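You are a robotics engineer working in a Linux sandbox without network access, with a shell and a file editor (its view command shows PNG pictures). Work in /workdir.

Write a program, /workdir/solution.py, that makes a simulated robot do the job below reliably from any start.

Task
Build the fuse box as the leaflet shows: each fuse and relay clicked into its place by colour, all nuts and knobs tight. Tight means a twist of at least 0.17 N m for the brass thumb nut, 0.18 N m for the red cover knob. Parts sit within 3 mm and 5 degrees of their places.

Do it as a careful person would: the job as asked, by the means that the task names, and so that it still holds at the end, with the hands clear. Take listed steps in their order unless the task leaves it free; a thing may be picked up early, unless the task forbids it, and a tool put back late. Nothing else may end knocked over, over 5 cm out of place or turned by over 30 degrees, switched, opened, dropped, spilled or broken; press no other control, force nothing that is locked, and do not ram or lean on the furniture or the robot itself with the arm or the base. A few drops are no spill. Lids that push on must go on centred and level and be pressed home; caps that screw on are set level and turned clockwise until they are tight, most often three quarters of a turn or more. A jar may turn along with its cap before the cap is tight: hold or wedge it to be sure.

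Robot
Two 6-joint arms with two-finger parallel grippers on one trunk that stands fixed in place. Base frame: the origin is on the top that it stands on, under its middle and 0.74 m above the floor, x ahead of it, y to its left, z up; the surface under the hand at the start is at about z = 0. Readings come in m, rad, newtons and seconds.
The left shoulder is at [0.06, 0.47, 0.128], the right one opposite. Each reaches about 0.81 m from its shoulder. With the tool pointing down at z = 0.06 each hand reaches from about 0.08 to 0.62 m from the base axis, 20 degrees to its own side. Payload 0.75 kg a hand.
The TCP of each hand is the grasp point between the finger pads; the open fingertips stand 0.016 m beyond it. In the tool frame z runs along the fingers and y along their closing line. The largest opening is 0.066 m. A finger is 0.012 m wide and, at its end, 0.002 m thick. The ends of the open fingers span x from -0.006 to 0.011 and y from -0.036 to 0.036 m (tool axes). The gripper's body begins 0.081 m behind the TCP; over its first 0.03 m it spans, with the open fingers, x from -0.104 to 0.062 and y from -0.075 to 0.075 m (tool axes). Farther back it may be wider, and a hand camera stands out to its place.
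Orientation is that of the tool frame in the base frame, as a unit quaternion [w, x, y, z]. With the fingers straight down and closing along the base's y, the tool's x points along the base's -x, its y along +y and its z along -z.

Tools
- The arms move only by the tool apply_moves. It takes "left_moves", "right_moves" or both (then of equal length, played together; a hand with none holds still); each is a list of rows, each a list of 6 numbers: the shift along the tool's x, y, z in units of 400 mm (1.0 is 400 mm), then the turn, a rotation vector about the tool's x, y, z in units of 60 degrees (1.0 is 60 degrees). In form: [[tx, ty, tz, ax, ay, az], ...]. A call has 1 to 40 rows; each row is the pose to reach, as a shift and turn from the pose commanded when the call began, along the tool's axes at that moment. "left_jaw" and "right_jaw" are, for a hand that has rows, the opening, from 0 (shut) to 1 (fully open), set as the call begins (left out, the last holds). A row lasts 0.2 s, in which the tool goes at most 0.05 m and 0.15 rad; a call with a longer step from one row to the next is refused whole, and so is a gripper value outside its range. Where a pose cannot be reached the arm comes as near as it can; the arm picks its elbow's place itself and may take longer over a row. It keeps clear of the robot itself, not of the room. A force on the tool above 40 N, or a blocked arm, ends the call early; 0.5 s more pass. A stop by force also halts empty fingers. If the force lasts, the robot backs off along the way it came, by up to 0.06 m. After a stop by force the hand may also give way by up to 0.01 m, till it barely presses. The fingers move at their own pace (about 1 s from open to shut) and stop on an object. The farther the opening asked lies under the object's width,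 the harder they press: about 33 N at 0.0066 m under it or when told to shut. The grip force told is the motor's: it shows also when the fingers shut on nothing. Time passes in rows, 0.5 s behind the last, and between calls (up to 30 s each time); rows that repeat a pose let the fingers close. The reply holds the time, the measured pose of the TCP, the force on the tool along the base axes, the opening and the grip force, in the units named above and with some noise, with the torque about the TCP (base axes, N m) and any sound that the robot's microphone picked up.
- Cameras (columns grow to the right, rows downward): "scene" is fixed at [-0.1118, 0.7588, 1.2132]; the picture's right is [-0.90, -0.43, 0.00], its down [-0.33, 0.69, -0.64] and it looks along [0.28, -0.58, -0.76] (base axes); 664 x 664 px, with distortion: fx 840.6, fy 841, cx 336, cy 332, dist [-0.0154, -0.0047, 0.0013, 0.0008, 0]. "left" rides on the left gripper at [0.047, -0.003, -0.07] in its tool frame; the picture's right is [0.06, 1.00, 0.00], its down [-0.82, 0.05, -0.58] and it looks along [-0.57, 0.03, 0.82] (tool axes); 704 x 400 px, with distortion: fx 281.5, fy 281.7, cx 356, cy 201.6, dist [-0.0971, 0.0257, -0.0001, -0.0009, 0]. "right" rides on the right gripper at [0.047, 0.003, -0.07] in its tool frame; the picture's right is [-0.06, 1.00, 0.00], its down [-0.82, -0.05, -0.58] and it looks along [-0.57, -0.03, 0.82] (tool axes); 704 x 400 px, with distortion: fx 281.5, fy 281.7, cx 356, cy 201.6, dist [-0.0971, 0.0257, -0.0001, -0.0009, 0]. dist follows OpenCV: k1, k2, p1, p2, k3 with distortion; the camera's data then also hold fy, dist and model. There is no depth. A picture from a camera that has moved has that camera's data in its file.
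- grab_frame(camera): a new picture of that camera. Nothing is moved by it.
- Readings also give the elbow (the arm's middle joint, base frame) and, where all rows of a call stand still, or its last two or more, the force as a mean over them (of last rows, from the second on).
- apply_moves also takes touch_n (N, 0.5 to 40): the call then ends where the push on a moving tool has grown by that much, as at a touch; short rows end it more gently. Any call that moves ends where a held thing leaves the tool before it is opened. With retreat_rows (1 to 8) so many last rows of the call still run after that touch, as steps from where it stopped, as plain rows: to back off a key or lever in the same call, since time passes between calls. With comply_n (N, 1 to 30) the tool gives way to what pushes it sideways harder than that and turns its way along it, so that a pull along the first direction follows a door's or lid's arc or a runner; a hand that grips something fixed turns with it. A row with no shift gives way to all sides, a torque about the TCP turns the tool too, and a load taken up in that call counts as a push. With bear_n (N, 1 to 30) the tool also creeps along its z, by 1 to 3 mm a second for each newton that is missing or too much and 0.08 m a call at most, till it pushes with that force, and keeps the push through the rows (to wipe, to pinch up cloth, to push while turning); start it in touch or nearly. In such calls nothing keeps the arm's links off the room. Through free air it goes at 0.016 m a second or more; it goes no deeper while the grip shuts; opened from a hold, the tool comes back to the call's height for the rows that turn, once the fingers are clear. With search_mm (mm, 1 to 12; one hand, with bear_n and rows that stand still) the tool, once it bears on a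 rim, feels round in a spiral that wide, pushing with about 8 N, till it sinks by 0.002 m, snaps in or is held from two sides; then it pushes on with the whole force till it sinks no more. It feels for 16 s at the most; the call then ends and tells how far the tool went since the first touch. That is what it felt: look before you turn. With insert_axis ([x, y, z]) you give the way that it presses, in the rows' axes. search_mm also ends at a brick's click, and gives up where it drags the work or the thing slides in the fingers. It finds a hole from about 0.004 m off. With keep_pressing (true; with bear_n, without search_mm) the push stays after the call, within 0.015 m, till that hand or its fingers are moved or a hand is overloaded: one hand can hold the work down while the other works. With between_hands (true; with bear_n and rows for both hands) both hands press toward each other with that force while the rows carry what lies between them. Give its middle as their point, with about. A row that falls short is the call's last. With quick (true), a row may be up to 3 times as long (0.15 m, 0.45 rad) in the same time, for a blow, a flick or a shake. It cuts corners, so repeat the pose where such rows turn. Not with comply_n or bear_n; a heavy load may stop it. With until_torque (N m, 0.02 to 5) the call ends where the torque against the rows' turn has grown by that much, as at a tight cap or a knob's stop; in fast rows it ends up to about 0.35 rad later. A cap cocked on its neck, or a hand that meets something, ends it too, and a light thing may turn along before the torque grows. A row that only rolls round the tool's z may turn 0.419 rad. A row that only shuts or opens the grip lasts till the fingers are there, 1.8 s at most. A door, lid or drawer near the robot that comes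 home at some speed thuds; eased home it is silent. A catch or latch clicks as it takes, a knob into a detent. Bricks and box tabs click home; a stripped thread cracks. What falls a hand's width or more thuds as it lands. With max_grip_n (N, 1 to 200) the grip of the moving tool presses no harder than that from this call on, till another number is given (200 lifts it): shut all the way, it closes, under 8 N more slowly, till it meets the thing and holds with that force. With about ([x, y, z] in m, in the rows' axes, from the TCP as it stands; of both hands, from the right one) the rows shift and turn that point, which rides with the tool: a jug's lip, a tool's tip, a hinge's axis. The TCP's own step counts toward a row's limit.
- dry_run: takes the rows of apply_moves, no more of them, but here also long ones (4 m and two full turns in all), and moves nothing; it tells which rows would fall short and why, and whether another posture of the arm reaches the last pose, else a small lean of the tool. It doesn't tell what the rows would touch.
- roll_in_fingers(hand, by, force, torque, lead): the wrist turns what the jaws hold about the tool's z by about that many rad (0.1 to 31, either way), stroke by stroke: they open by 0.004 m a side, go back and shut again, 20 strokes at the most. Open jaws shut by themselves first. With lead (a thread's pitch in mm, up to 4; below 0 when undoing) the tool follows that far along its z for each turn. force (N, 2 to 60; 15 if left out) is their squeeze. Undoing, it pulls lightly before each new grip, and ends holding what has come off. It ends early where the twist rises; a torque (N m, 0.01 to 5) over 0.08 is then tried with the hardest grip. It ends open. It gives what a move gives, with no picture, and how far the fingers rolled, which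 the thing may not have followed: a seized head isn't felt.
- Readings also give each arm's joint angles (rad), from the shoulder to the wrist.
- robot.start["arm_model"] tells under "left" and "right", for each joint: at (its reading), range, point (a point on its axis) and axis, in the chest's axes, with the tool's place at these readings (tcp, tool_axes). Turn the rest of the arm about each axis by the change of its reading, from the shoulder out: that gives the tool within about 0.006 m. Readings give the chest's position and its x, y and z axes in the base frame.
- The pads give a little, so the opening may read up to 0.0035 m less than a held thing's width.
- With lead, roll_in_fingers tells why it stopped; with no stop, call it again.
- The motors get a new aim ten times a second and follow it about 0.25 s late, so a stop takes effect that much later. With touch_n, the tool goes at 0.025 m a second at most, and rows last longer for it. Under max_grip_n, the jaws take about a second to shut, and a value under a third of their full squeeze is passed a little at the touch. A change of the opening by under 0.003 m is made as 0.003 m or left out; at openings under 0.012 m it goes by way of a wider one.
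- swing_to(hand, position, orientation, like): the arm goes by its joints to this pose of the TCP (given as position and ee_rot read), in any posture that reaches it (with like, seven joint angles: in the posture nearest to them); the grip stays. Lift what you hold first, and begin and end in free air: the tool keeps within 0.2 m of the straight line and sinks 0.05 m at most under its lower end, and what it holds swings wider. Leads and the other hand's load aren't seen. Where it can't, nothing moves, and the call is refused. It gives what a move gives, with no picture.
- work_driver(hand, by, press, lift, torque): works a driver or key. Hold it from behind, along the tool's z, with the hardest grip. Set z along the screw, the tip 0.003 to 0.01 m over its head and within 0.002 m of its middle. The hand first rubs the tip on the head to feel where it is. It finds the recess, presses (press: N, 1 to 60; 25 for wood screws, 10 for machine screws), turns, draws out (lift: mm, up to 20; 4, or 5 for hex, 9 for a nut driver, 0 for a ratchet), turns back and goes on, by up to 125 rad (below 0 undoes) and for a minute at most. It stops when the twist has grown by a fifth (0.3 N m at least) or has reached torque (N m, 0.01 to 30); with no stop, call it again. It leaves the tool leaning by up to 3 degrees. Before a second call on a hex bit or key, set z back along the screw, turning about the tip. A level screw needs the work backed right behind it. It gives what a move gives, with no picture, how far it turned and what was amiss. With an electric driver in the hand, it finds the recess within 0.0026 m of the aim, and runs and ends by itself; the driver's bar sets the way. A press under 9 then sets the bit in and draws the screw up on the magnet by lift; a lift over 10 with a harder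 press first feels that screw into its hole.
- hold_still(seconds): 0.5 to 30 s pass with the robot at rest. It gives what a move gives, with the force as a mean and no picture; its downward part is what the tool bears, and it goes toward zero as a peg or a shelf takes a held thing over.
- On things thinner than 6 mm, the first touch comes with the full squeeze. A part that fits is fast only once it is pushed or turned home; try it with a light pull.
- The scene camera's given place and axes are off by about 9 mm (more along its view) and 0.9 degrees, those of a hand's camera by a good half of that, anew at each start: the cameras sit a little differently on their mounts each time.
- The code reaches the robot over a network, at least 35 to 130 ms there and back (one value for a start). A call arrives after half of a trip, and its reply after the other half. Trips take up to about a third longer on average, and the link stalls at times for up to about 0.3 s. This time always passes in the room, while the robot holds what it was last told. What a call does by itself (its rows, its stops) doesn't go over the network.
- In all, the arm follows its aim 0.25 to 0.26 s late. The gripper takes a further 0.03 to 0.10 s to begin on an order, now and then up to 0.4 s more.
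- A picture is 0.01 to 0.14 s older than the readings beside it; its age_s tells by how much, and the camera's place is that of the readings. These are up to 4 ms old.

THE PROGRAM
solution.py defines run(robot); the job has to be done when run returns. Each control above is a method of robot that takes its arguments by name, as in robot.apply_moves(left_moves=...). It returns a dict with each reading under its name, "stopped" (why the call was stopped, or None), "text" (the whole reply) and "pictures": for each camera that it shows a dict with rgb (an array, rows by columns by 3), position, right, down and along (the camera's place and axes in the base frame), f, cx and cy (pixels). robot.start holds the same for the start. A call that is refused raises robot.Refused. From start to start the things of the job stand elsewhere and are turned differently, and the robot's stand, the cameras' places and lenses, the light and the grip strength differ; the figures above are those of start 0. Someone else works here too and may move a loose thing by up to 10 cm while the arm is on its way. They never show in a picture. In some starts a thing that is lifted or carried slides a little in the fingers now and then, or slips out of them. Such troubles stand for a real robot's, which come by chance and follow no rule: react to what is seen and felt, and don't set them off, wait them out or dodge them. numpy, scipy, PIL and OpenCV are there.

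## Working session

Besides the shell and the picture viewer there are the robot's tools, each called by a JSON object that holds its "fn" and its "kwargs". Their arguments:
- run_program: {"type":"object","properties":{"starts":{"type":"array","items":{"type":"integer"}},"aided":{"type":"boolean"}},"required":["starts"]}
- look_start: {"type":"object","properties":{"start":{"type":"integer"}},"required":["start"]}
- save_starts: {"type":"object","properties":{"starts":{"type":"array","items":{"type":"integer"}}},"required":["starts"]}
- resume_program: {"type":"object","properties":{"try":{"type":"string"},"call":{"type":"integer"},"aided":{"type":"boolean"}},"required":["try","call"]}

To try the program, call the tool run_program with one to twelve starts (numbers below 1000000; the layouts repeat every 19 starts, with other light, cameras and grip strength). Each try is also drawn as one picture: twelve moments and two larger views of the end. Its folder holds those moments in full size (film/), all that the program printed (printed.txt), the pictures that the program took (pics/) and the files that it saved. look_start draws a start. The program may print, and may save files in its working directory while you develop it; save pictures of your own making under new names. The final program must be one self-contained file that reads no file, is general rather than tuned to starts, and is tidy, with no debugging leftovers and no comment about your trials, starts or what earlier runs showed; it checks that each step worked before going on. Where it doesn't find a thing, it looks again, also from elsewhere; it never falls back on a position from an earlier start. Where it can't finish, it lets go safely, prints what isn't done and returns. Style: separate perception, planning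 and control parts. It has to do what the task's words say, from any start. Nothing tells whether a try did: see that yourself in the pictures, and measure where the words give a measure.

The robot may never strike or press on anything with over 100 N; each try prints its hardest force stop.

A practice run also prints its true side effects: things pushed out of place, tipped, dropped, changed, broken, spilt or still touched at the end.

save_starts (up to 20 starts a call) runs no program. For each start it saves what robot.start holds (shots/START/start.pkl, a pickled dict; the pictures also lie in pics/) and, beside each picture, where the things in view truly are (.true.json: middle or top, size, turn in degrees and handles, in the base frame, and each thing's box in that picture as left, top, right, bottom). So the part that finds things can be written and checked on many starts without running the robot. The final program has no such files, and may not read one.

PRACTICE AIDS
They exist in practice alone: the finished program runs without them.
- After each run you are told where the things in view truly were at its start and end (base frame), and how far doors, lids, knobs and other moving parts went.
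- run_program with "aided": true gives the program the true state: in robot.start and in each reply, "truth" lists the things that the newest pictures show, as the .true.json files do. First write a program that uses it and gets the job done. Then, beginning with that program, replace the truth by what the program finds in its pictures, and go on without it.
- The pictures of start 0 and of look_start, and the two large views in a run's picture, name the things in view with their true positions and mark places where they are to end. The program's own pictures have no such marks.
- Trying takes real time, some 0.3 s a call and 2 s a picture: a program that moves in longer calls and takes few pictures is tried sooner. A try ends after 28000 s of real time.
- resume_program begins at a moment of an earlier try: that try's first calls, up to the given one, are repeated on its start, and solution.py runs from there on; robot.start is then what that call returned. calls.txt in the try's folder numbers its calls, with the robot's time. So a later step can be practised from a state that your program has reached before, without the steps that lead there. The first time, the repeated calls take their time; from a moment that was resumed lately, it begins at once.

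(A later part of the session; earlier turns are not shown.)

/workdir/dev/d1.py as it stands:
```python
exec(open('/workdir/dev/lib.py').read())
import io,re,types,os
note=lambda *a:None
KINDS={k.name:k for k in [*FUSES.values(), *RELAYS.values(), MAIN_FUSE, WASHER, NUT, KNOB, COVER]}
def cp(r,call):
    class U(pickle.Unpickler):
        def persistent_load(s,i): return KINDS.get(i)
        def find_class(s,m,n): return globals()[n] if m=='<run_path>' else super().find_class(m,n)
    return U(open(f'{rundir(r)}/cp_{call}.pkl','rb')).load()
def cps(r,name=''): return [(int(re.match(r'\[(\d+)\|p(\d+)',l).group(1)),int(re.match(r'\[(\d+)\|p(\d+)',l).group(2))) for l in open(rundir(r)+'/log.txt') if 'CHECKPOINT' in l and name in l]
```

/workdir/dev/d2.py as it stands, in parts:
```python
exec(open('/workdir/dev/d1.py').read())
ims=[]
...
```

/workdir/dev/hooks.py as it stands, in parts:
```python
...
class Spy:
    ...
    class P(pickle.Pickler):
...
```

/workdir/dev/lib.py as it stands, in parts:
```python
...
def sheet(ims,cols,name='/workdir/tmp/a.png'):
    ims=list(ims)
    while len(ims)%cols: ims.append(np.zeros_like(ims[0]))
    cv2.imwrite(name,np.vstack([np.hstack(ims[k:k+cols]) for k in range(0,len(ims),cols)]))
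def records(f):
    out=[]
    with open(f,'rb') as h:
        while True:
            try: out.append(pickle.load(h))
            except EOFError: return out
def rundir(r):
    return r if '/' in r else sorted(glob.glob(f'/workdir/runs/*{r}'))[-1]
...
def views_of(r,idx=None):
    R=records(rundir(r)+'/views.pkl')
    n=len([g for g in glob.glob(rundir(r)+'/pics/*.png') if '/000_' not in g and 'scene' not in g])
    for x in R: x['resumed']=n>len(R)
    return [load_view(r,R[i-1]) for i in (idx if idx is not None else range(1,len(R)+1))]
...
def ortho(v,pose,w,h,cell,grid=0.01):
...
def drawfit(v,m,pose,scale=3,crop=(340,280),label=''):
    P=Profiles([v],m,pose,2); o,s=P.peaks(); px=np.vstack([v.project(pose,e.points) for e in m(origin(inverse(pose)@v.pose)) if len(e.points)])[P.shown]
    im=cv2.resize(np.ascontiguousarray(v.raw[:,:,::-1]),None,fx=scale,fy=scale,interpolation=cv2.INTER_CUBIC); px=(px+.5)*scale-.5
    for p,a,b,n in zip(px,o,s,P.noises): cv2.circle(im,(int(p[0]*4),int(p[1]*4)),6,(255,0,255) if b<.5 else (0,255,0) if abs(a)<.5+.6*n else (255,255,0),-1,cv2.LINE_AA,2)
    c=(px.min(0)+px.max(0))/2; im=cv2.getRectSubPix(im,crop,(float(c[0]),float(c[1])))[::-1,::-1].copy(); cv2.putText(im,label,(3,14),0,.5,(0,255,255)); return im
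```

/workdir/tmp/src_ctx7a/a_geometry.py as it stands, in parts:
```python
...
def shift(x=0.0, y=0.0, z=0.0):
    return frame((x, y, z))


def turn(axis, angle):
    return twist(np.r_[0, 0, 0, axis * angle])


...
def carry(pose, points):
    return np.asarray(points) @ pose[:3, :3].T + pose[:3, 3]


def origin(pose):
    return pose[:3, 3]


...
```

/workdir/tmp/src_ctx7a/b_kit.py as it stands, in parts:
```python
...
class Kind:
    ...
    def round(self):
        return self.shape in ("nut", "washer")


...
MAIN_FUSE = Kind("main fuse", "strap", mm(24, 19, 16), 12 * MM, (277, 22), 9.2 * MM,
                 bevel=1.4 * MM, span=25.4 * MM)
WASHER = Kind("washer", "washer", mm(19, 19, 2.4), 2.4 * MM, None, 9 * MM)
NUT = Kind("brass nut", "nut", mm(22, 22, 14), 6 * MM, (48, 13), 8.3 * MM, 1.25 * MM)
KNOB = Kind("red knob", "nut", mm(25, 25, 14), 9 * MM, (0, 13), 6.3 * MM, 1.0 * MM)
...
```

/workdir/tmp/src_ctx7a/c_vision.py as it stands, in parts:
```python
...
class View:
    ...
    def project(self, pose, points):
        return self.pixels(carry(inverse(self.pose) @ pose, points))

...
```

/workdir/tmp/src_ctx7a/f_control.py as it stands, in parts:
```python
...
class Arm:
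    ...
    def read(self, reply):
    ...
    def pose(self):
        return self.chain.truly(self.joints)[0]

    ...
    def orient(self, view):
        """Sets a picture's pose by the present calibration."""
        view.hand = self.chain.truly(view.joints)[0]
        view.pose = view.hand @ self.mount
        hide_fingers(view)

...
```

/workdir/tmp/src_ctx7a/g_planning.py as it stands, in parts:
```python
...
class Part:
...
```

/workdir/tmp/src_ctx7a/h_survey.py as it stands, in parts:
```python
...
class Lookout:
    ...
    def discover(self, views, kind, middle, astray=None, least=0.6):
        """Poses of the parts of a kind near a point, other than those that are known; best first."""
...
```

```bash
cd /workdir; cat > dev/d3.py <<'E'
exec(open('/workdir/dev/d1.py').read())
def drops(runs=('017_start76','017_start77','017_start80','017_start83','017_start86','017_start89')):
    out=[]
    for r in runs:
        for d in records(rundir(r)+'/drops.pkl'):
            d['run']=r; d['idx']=list(range(d['first']+1,d['first']+8)); out.append(d)
    return out
def crop_at(v,spot,size=(130,130),scale=1.4,label=''):
    c=v.project(np.eye(4),spot); im=cv2.getRectSubPix(np.ascontiguousarray(v.raw[:,:,::-1]),(int(size[0]/scale),int(size[1]/scale)),(float(np.clip(c[0],0,703)),float(np.clip(c[1],0,399))))
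    im=cv2.resize(im,size,interpolation=cv2.INTER_CUBIC)[::-1,::-1].copy(); cv2.putText(im,label,(2,11),0,.38,(0,255,255)); return im
D=drops()
E
cat > tmp/t.py <<'E'
exec(open('/workdir/dev/d3.py').read())
ims=[]
for i,d in enumerate(D):
    v=views_of(d['run'],d['idx'][3:4])[0]; ims.append(crop_at(v,d['spot'],label=f"{i} {d['kind']}")[:])
sheet(ims,11); print(len(D))
E
python3 tmp/t.py
```

```text
64
```

View /workdir/tmp/a.png

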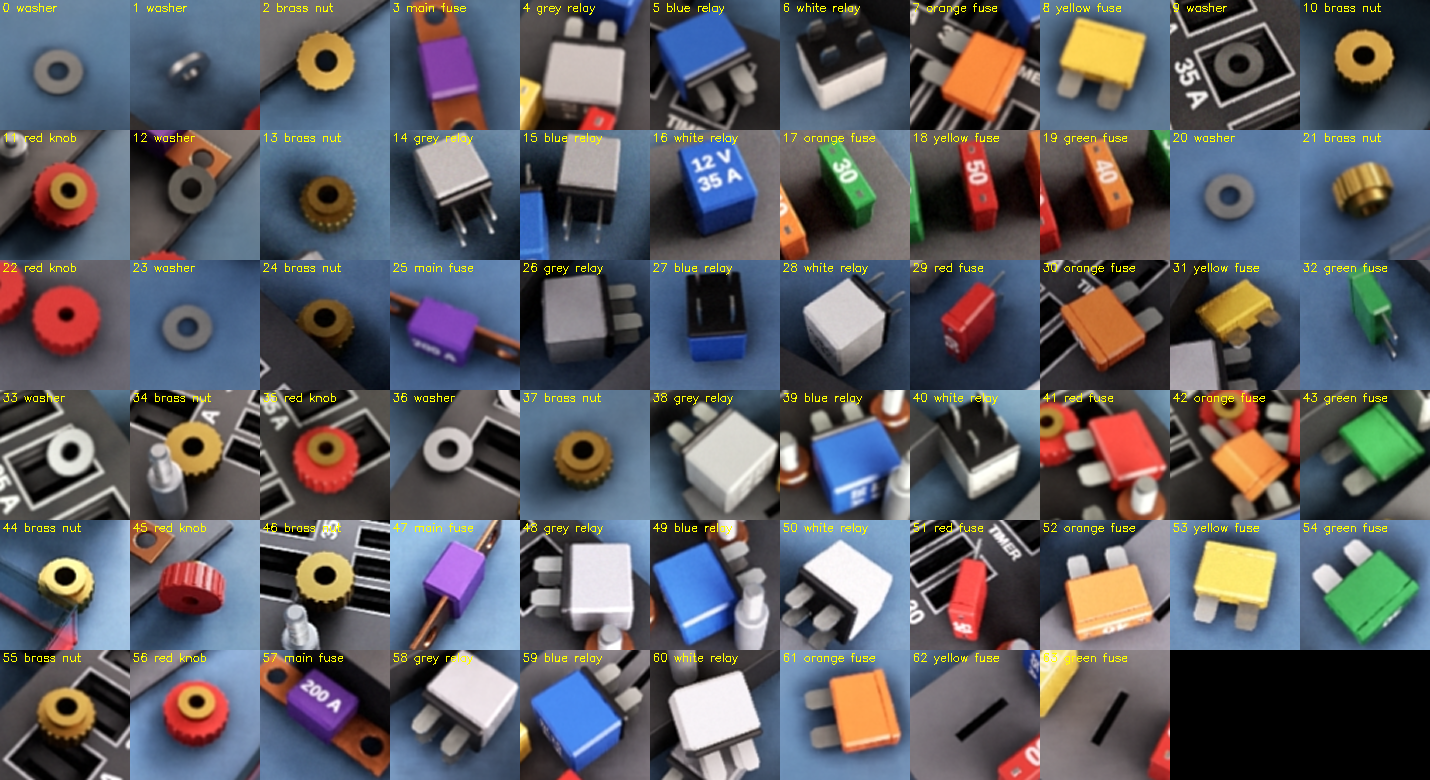

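```bash
cd /workdir; cat >> dev/d3.py <<'E'
BAD={16,17,18,19,62,63}
TILT={2:0,6:180,10:0,11:170,13:180,21:90,22:0,24:180,28:90,34:0,35:180,37:180,40:180,44:180,45:90,46:0,50:90,55:180,56:180,60:90}
def case(i):
    d=D[i]; F=cp(d['run'],d['call']); part=F.bench.parts[d['part']]
    if i==15: part=F.bench.parts[D[14]['part']]
    return d,F,part,views_of(d['run'],d['idx']),(d['truth']['tilt'] if d['truth'] else TILT[i])
def pmap(f,items):
    import multiprocessing as mp
    cv2.setNumThreads(1)
    with mp.Pool(2) as p: return p.map(f,items,1)
def chosen(args):
    ids=[i for i in range(len(D)) if i not in BAD]
    return [i for i in ids if not args or any(a==str(i) or (not a.isdigit() and a in D[i]['kind']) for a in args)]
E
cat > dev/d4.py <<'E'
exec(open('/workdir/dev/d3.py').read())
def one(i):
    d,F,part,vs,tilt=case(i); t=time.time(); vs=vs[2:5]
    found=F.lookout.discover(vs,part.kind,d['spot'],part); fits=F.lookout.fits
    s=f"{i} {part.kind.name:12s} true {tilt:3d} n{len(found)} {time.time()-t:.0f}s"
    for m,f in fits[:3]: s+=f" | m{m:.0f} sh{f.share:.2f} tilt{np.degrees(np.arccos(f.pose[2,2])):.0f} d{np.linalg.norm(carry(f.pose,part.kind.middle)-d['spot'])*1000:.0f}"
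    got=np.degrees(np.arccos(found[0][2,2])) if found else 999
    ok=abs(got-tilt)<15 or part.kind is WASHER and abs(180-got-tilt)<15
    return ('   ' if ok else 'XX ')+s,drawfit(vs[1],MODEL(part.kind),fits[0][1].pose,2,(180,180),str(i)) if fits else np.zeros((180,180,3),np.uint8)
MODEL=globals().get('whole_model',model_of)
R=pmap(one,chosen(sys.argv[1:])); print('\n'.join(r[0] for r in R)); sheet([r[1] for r in R],8)
E
OMP_NUM_THREADS=1 python3 dev/d4.py
```

```text
   0 washer       true   0 n2 7s | m127 sh0.96 tilt178 d4 | m124 sh0.95 tilt1 d4 | m121 sh0.94 tilt1 d4
XX 1 washer       true  90 n1 7s | m35 sh0.64 tilt178 d119 | m24 sh0.57 tilt0 d119 | m12 sh0.44 tilt61 d38
XX 2 brass nut    true   0 n1 1s | m143 sh0.97 tilt26 d1 | m42 sh0.54 tilt155 d4 | m31 sh0.50 tilt104 d4
   3 main fuse    true 180 n1 2s | m163 sh0.84 tilt176 d4 | m73 sh0.64 tilt0 d4 | m10 sh0.39 tilt93 d4
   4 grey relay   true  90 n1 4s | m61 sh0.67 tilt89 d7 | m53 sh0.62 tilt95 d10 | m37 sh0.58 tilt4 d9
   5 blue relay   true  90 n1 4s | m79 sh0.71 tilt92 d6 | m70 sh0.68 tilt178 d7 | m48 sh0.64 tilt2 d7
XX 6 white relay  true 180 n0 4s | m1 sh0.32 tilt89 d86 | m1 sh0.31 tilt3 d125 | m1 sh0.28 tilt87 d86
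   7 orange fuse  true  90 n1 4s | m98 sh0.78 tilt91 d6 | m54 sh0.64 tilt91 d6 | m7 sh0.32 tilt85 d3
   8 yellow fuse  true  90 n1 1s | m151 sh0.90 tilt91 d5 | m47 sh0.61 tilt90 d5 | m7 sh0.33 tilt88 d2
XX 9 washer       true 180 n0 10s | m26 sh0.58 tilt115 d45 | m21 sh0.76 tilt34 d256 | m20 sh0.54 tilt65 d46
   10 brass nut    true   0 n1 1s | m79 sh0.79 tilt0 d1 | m21 sh0.45 tilt180 d5 | m20 sh0.44 tilt86 d5
   11 red knob     true 170 n1 4s | m77 sh0.65 tilt164 d1 | m51 sh0.70 tilt16 d3 | m31 sh0.48 tilt146 d3
XX 12 washer       true 154 n0 8s | m25 sh0.56 tilt60 d38 | m16 sh0.51 tilt154 d37 | m15 sh0.51 tilt26 d37
   13 brass nut    true 180 n1 1s | m63 sh0.60 tilt179 d9 | m19 sh0.49 tilt0 d9 | m10 sh0.48 tilt78 d10
   14 grey relay   true  90 n1 4s | m90 sh0.74 tilt90 d6 | m45 sh0.60 tilt90 d8 | m42 sh0.58 tilt89 d7
   15 grey relay   true  90 n1 4s | m58 sh0.63 tilt100 d6 | m55 sh0.62 tilt99 d6 | m30 sh0.52 tilt81 d8
   20 washer       true   0 n1 5s | m141 sh0.99 tilt0 d2 | m141 sh0.99 tilt178 d2 | m141 sh0.99 tilt1 d2
XX 21 brass nut    true  90 n0 1s | m52 sh0.60 tilt95 d1 | m27 sh0.49 tilt88 d4 | m18 sh0.41 tilt97 d4
   22 red knob     true   0 n1 3s | m141 sh0.96 tilt0 d32 | m136 sh0.94 tilt0 d1 | m34 sh0.50 tilt178 d5
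   23 washer       true   0 n1 6s | m130 sh0.97 tilt177 d3 | m127 sh0.96 tilt1 d3 | m127 sh0.96 tilt1 d3
XX 24 brass nut    true 180 n0 5s | m31 sh0.48 tilt179 d1 | m25 sh0.45 tilt144 d5 | m23 sh0.43 tilt179 d1
   25 main fuse    true  90 n1 3s | m132 sh0.78 tilt89 d5 | m31 sh0.48 tilt88 d5 | m11 sh0.36 tilt92 d9
   26 grey relay   true  90 n1 4s | m60 sh0.64 tilt90 d5 | m30 sh0.51 tilt92 d7 | m29 sh0.53 tilt2 d5
XX 27 blue relay   true 180 n0 4s | m2 sh0.33 tilt4 d18 | m2 sh0.31 tilt173 d16 | m2 sh0.24 tilt174 d123
   28 white relay  true  90 n1 4s | m67 sh0.68 tilt91 d1 | m49 sh0.61 tilt89 d2 | m38 sh0.56 tilt89 d2
   29 red fuse     true  90 n1 3s | m115 sh0.83 tilt91 d2 | m109 sh0.82 tilt90 d2 | m58 sh0.66 tilt90 d2
   30 orange fuse  true  90 n1 4s | m128 sh0.85 tilt92 d2 | m52 sh0.63 tilt89 d2 | m8 sh0.34 tilt89 d3
   31 yellow fuse  true 118 n1 1s | m65 sh0.68 tilt117 d9 | m32 sh0.55 tilt65 d9 | m5 sh0.29 tilt84 d9
   32 green fuse   true  90 n1 2s | m120 sh0.84 tilt90 d10 | m111 sh0.82 tilt89 d10 | m58 sh0.67 tilt90 d10
   33 washer       true  24 n1 12s | m36 sh0.76 tilt157 d3 | m36 sh0.76 tilt23 d3 | m22 sh0.53 tilt1 d3
   34 brass nut    true   0 n1 1s | m87 sh0.81 tilt0 d0 | m22 sh0.45 tilt179 d4 | m19 sh0.44 tilt86 d5
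XX 35 red knob     true 180 n0 2s | m2 sh0.24 tilt91 d47 | m1 sh0.26 tilt88 d34 | m1 sh0.24 tilt175 d37
   36 washer       true   0 n1 8s | m111 sh0.92 tilt0 d3 | m111 sh0.92 tilt0 d3 | m108 sh0.91 tilt179 d3
   37 brass nut    true 180 n1 1s | m79 sh0.65 tilt179 d2 | m21 sh0.47 tilt93 d3 | m20 sh0.49 tilt0 d2
XX 38 grey relay   true  90 n0 4s | m25 sh0.53 tilt66 d9 | m23 sh0.47 tilt92 d9 | m21 sh0.45 tilt87 d19
   39 blue relay   true  90 n1 2s | m98 sh0.76 tilt92 d6 | m44 sh0.58 tilt89 d8 | m40 sh0.56 tilt179 d8
XX 40 white relay  true 180 n0 4s | m4 sh0.38 tilt86 d118 | m3 sh0.36 tilt2 d121 | m2 sh0.30 tilt167 d118
   41 red fuse     true 104 n1 4s | m104 sh0.79 tilt103 d9 | m37 sh0.57 tilt78 d9 | m8 sh0.35 tilt86 d7
   42 orange fuse  true 103 n1 4s | m116 sh0.82 tilt102 d7 | m60 sh0.67 tilt79 d7 | m33 sh0.54 tilt98 d10
   43 green fuse   true  90 n1 4s | m45 sh0.60 tilt91 d8 | m16 sh0.43 tilt89 d8 | m7 sh0.33 tilt69 d11
   44 brass nut    true 180 n1 2s | m63 sh0.60 tilt179 d2 | m62 sh0.60 tilt179 d2 | m26 sh0.50 tilt94 d3
   45 red knob     true  90 n1 4s | m115 sh0.80 tilt90 d1 | m45 sh0.57 tilt90 d4 | m21 sh0.43 tilt174 d4
   46 brass nut    true   0 n1 1s | m129 sh0.92 tilt0 d0 | m38 sh0.55 tilt180 d4 | m33 sh0.51 tilt92 d4
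   47 main fuse    true  90 n1 1s | m153 sh0.82 tilt91 d3 | m68 sh0.63 tilt93 d3 | m22 sh0.44 tilt178 d3
   48 grey relay   true  90 n1 4s | m86 sh0.73 tilt89 d5 | m53 sh0.67 tilt6 d7 | m40 sh0.56 tilt175 d7
   49 blue relay   true  90 n1 4s | m116 sh0.80 tilt92 d7 | m74 sh0.69 tilt88 d9 | m59 sh0.64 tilt178 d8
XX 50 white relay  true  90 n1 4s | m166 sh0.90 tilt112 d3 | m70 sh0.69 tilt68 d4 | m57 sh0.64 tilt12 d5
   51 red fuse     true  90 n1 4s | m113 sh0.83 tilt89 d7 | m108 sh0.82 tilt90 d7 | m53 sh0.64 tilt90 d7
   52 orange fuse  true  90 n1 4s | m152 sh0.90 tilt91 d7 | m130 sh0.85 tilt90 d7 | m41 sh0.58 tilt90 d7
   53 yellow fuse  true  90 n1 1s | m153 sh0.90 tilt91 d5 | m59 sh0.66 tilt91 d5 | m8 sh0.33 tilt92 d4
   54 green fuse   true  90 n1 2s | m98 sh0.78 tilt93 d5 | m25 sh0.50 tilt90 d5 | m7 sh0.32 tilt90 d9
XX 55 brass nut    true 180 n0 1s | m34 sh0.50 tilt145 d5 | m19 sh0.42 tilt99 d4 | m16 sh0.40 tilt88 d5
   56 red knob     true 180 n1 4s | m75 sh0.64 tilt179 d2 | m41 sh0.69 tilt1 d2 | m19 sh0.55 tilt3 d165
   57 main fuse    true   0 n1 5s | m119 sh0.76 tilt0 d4 | m36 sh0.55 tilt178 d5 | m19 sh0.43 tilt94 d4
   58 grey relay   true  90 n1 4s | m98 sh0.75 tilt92 d8 | m45 sh0.60 tilt4 d10 | m35 sh0.53 tilt177 d10
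   59 blue relay   true  90 n1 4s | m112 sh0.79 tilt93 d3 | m62 sh0.65 tilt88 d6 | m45 sh0.61 tilt6 d3
XX 60 white relay  true  90 n1 4s | m190 sh0.96 tilt70 d3 | m187 sh0.95 tilt70 d3 | m105 sh0.77 tilt110 d4
   61 orange fuse  true  90 n1 2s | m181 sh0.95 tilt93 d8 | m63 sh0.67 tilt89 d8 | m9 sh0.36 tilt88 d6
```

View /workdir/tmp/a.png

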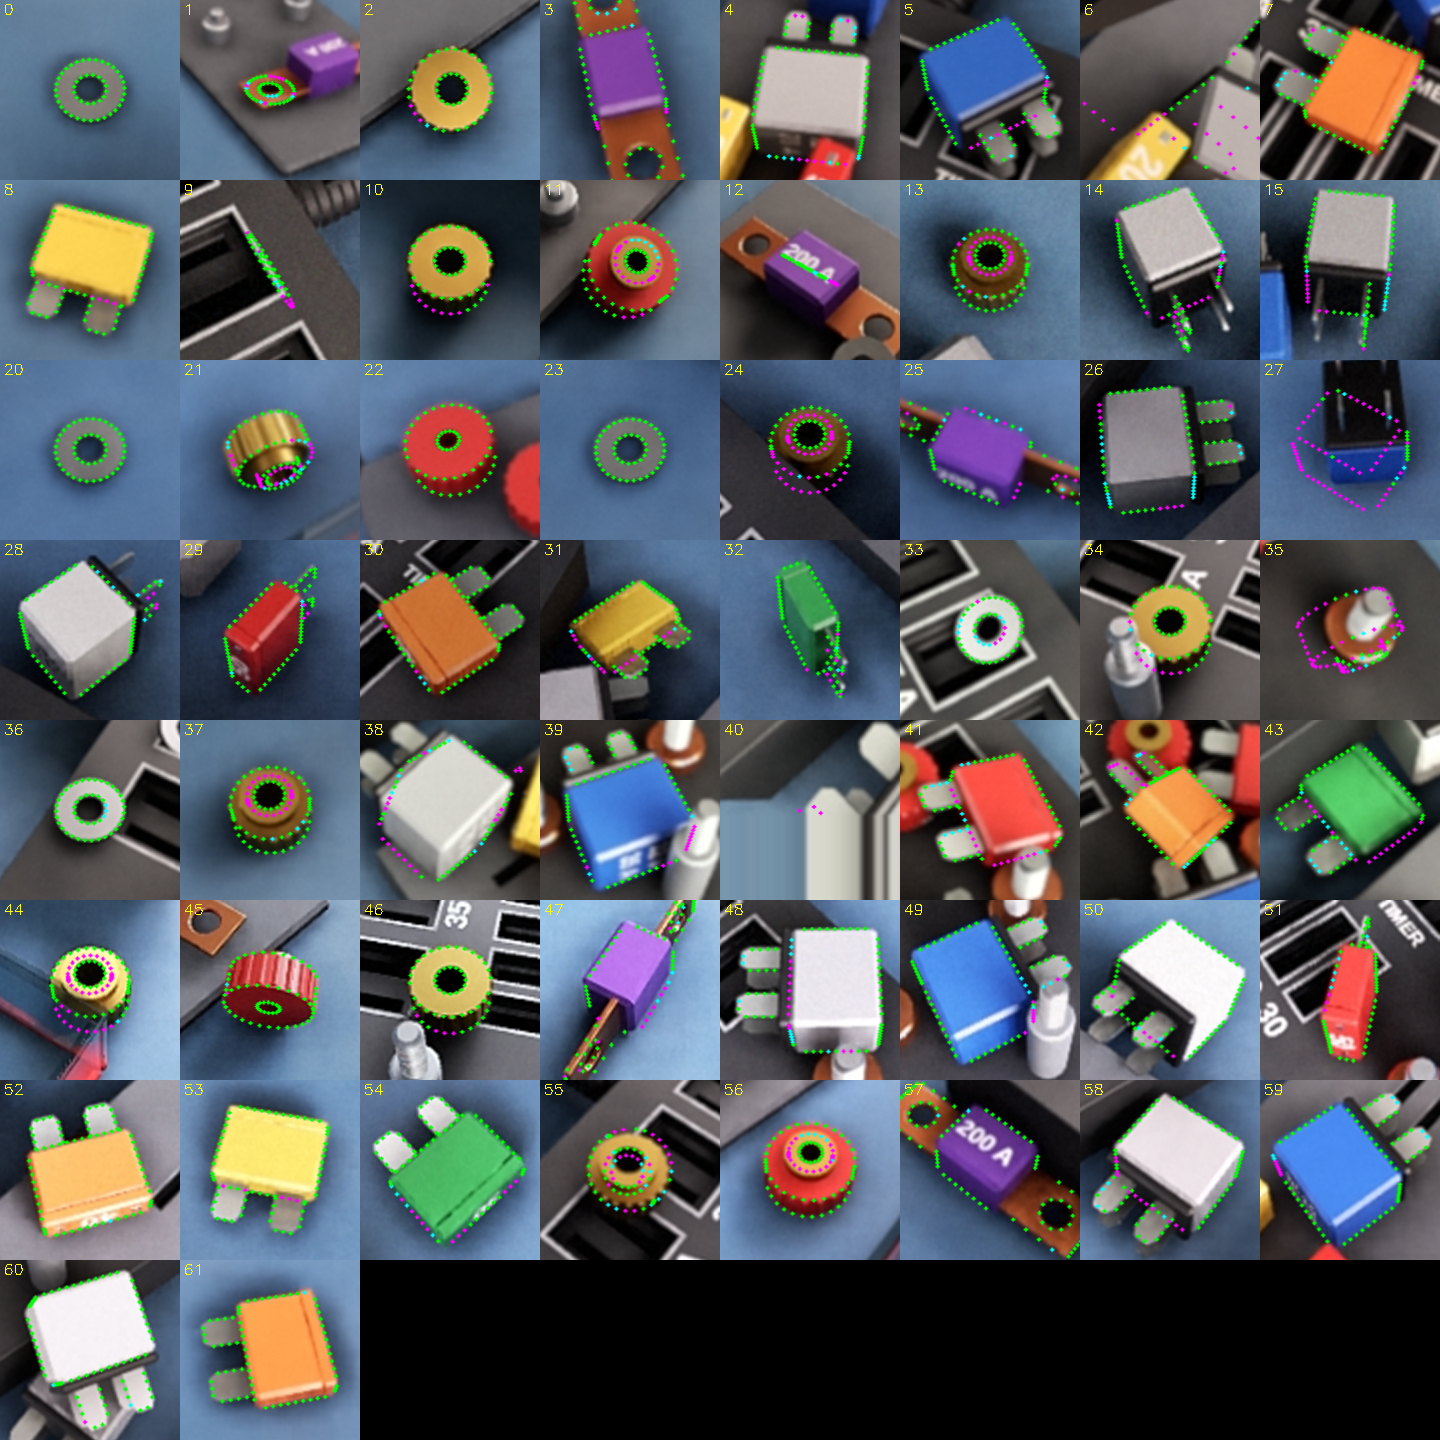

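```bash
cd /workdir; cat > dev/d5.py <<'E'
exec(open('/workdir/dev/d3.py').read())
def one(r):
    call,pic=cps(r)[0]; F=cp(r,call); vs=views_of(r,range(pic-3,pic+1)); B=F.bench; old=[p for p in B.parts if p.kind in(MAIN_FUSE,KNOB,NUT,WASHER)]
    for v in vs: F.hands.left.orient(v)
    B.parts=[p for p in B.parts if p not in old]; s=r
    for kind,count in ((MAIN_FUSE,1),(KNOB,2),(NUT,2),(WASHER,2)):
        found=F.lookout.discover(vs,kind,origin(B.fixtures['tray']))
        s+=f' | {kind.name[:4]} {len(found)}'+''.join(f' t{np.degrees(np.arccos(p[2,2])):.0f}z{p[2,3]*1000:.0f}'+('' if any(np.linalg.norm(origin(o.pose)-origin(p))<.002 for o in old) else '*') for p in found)
        if len(found)<count or len(sys.argv)>1: s+=' !!'+str([(round(m),round(f.share,2),(origin(f.pose)*1000).round().tolist(),round(f.pose[2,2],2)) for m,f in F.lookout.fits[:2]])
        B.parts+=[Part(kind,p) for p in found[:count]]
    return s
rs=sys.argv[1:] or [g.split('/')[-1] for g in sorted(glob.glob('/workdir/runs/01[567]_start*'))]
print('\n'.join(pmap(one,rs)))
E
OMP_NUM_THREADS=1 python3 dev/d5.py 017_start77 017_start83 017_start86 017_start89
cat > tmp/t.py <<'E'
exec(open('/workdir/dev/d3.py').read())
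ims=[]
for i,T in ((37,shift()),(56,shift()),(61,turn(Y,np.pi/2)),(53,turn(Y,np.pi/2)),(48,None),(14,1),(15,1),(45,2)):
    d,F,part,vs,tilt=case(i); F.lookout.discover(vs[2:5],part.kind,d['spot'],part); P=F.lookout.fits[0][1].pose
    if T is None: T=shift(x=.006*np.sign(P[2,0]))@turn(Y,np.pi/2)
    elif np.isscalar(T) and T==1: T=shift(y=.0098*np.sign(P[2,1]))@turn(X,np.pi/2)
    elif np.isscalar(T): T=turn(Z,np.arctan2(P[2,1],P[2,0]))@turn(Y,np.pi/2)
    ims.append(ortho(vs[5],P@T,.036,.036,.00012,.002)[:300,:300])
sheet(ims,4)
E
python3 tmp/t.py
```

```text
017_start77 | main 0 !![(8, 0.33, [372.0, 65.0, 15.0], np.float64(-0.35)), (7, 0.31, [382.0, 78.0, 11.0], np.float64(0.26))] | red  2 t0z6 t0z6 !![(104, 0.82, [359.0, 221.0, 6.0], np.float64(1.0)), (76, 0.85, [384.0, 268.0, 6.0], np.float64(1.0))] | bras 2 t0z6 t0z6 !![(173, 0.93, [403.0, 214.0, 6.0], np.float64(1.0)), (171, 0.95, [359.0, 173.0, 6.0], np.float64(1.0))] | wash 3 t0z6 t36z11 t4z10* !![(192, 1.0, [370.0, 132.0, 6.0], np.float64(1.0)), (192, 1.0, [370.0, 132.0, 6.0], np.float64(1.0))]
017_start83 | main 0 !![(31, 0.51, [375.0, 177.0, 10.0], np.float64(0.14)), (22, 0.5, [375.0, 162.0, 12.0], np.float64(-0.23))] | red  2 t0z7 t11z7 !![(106, 0.88, [402.0, 355.0, 7.0], np.float64(1.0)), (56, 0.66, [351.0, 342.0, 7.0], np.float64(0.98))] | bras 2 t0z7 t11z7 !![(148, 0.91, [357.0, 255.0, 7.0], np.float64(1.0)), (136, 0.87, [402.0, 309.0, 7.0], np.float64(0.98))] | wash 2 t2z16 t1z16 !![(169, 0.99, [405.0, 214.0, 16.0], np.float64(1.0)), (167, 0.98, [405.0, 214.0, 19.0], np.float64(-1.0))]
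017_start86 | main 1 t0z6 !![(181, 0.87, [385.0, 171.0, 6.0], np.float64(1.0)), (133, 0.78, [385.0, 171.0, 18.0], np.float64(-1.0))] | red  2 t0z5 t0z5 !![(158, 0.92, [393.0, 316.0, 5.0], np.float64(1.0)), (106, 0.88, [399.0, 362.0, 5.0], np.float64(1.0))] | bras 2 t0z5 t0z5 !![(168, 0.92, [403.0, 258.0, 5.0], np.float64(1.0)), (168, 0.92, [403.0, 258.0, 5.0], np.float64(1.0))] | wash 0 !![(161, 0.97, [406.0, 213.0, 14.0], np.float64(1.0)), (158, 0.97, [406.0, 213.0, 17.0], np.float64(-1.0))]
017_start89 | main 1 t0z5 !![(230, 0.93, [386.0, 171.0, 5.0], np.float64(1.0)), (142, 0.79, [386.0, 171.0, 18.0], np.float64(-1.0))] | red  2 t0z6 t0z6 !![(149, 0.91, [358.0, 315.0, 6.0], np.float64(1.0)), (136, 0.96, [412.0, 364.0, 6.0], np.float64(1.0))] | bras 2 t0z5 t0z6 !![(141, 0.87, [381.0, 256.0, 5.0], np.float64(1.0)), (140, 0.87, [415.0, 311.0, 6.0], np.float64(1.0))] | wash 0 !![(167, 0.97, [362.0, 214.0, 14.0], np.float64(1.0)), (159, 0.96, [362.0, 214.0, 14.0], np.float64(1.0))]
```

View /workdir/tmp/a.png

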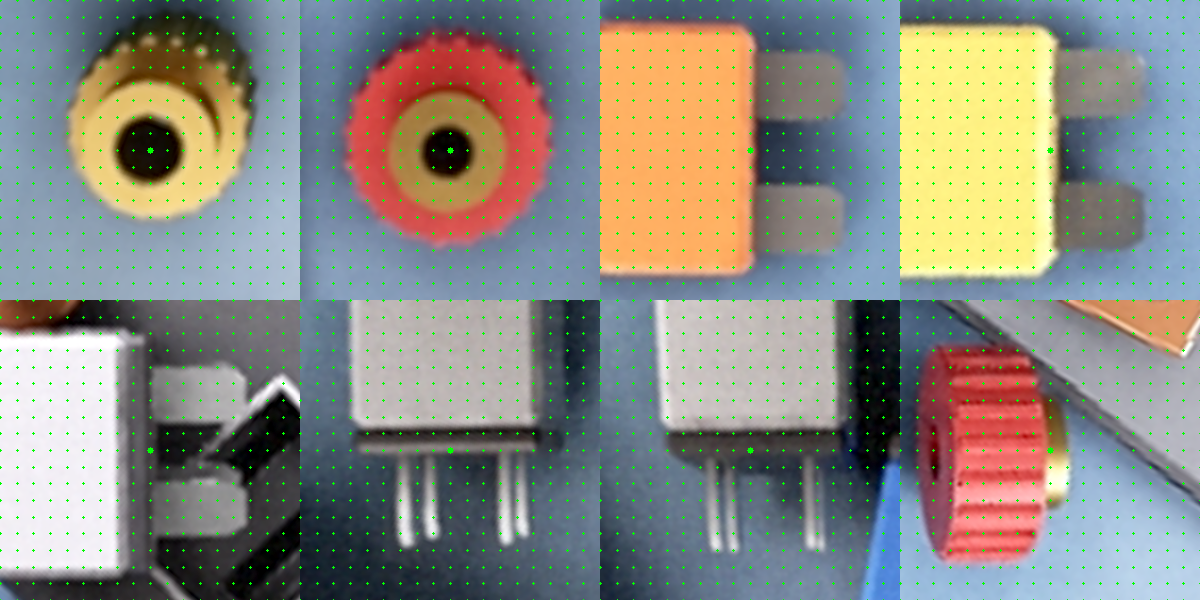

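```bash
cd /workdir; cat > tmp/t.py <<'E'
exec(open('/workdir/dev/d3.py').read())
ims=[]
for i in (1,9,12):
    d,F,part,vs,tilt=case(i); ims+=[crop_at(v,d['spot'],(170,170),2) for v in vs]
ims+=[crop_at(v,np.array([.137,-.06,.009]),(170,170),2) for v in views_of('015_start53',(35,36,37))]
r='017_start83'; call,pic=cps(r)[0]; F=cp(r,call); vs=views_of(r,range(pic-3,pic+1))
for v in vs: F.hands.left.orient(v)
ims+=[crop_at(v,np.array([.38,.325,.015]),(170,170),1.3) for v in vs]
sheet(ims,7)
E
python3 tmp/t.py
```

```text
(no output)
```

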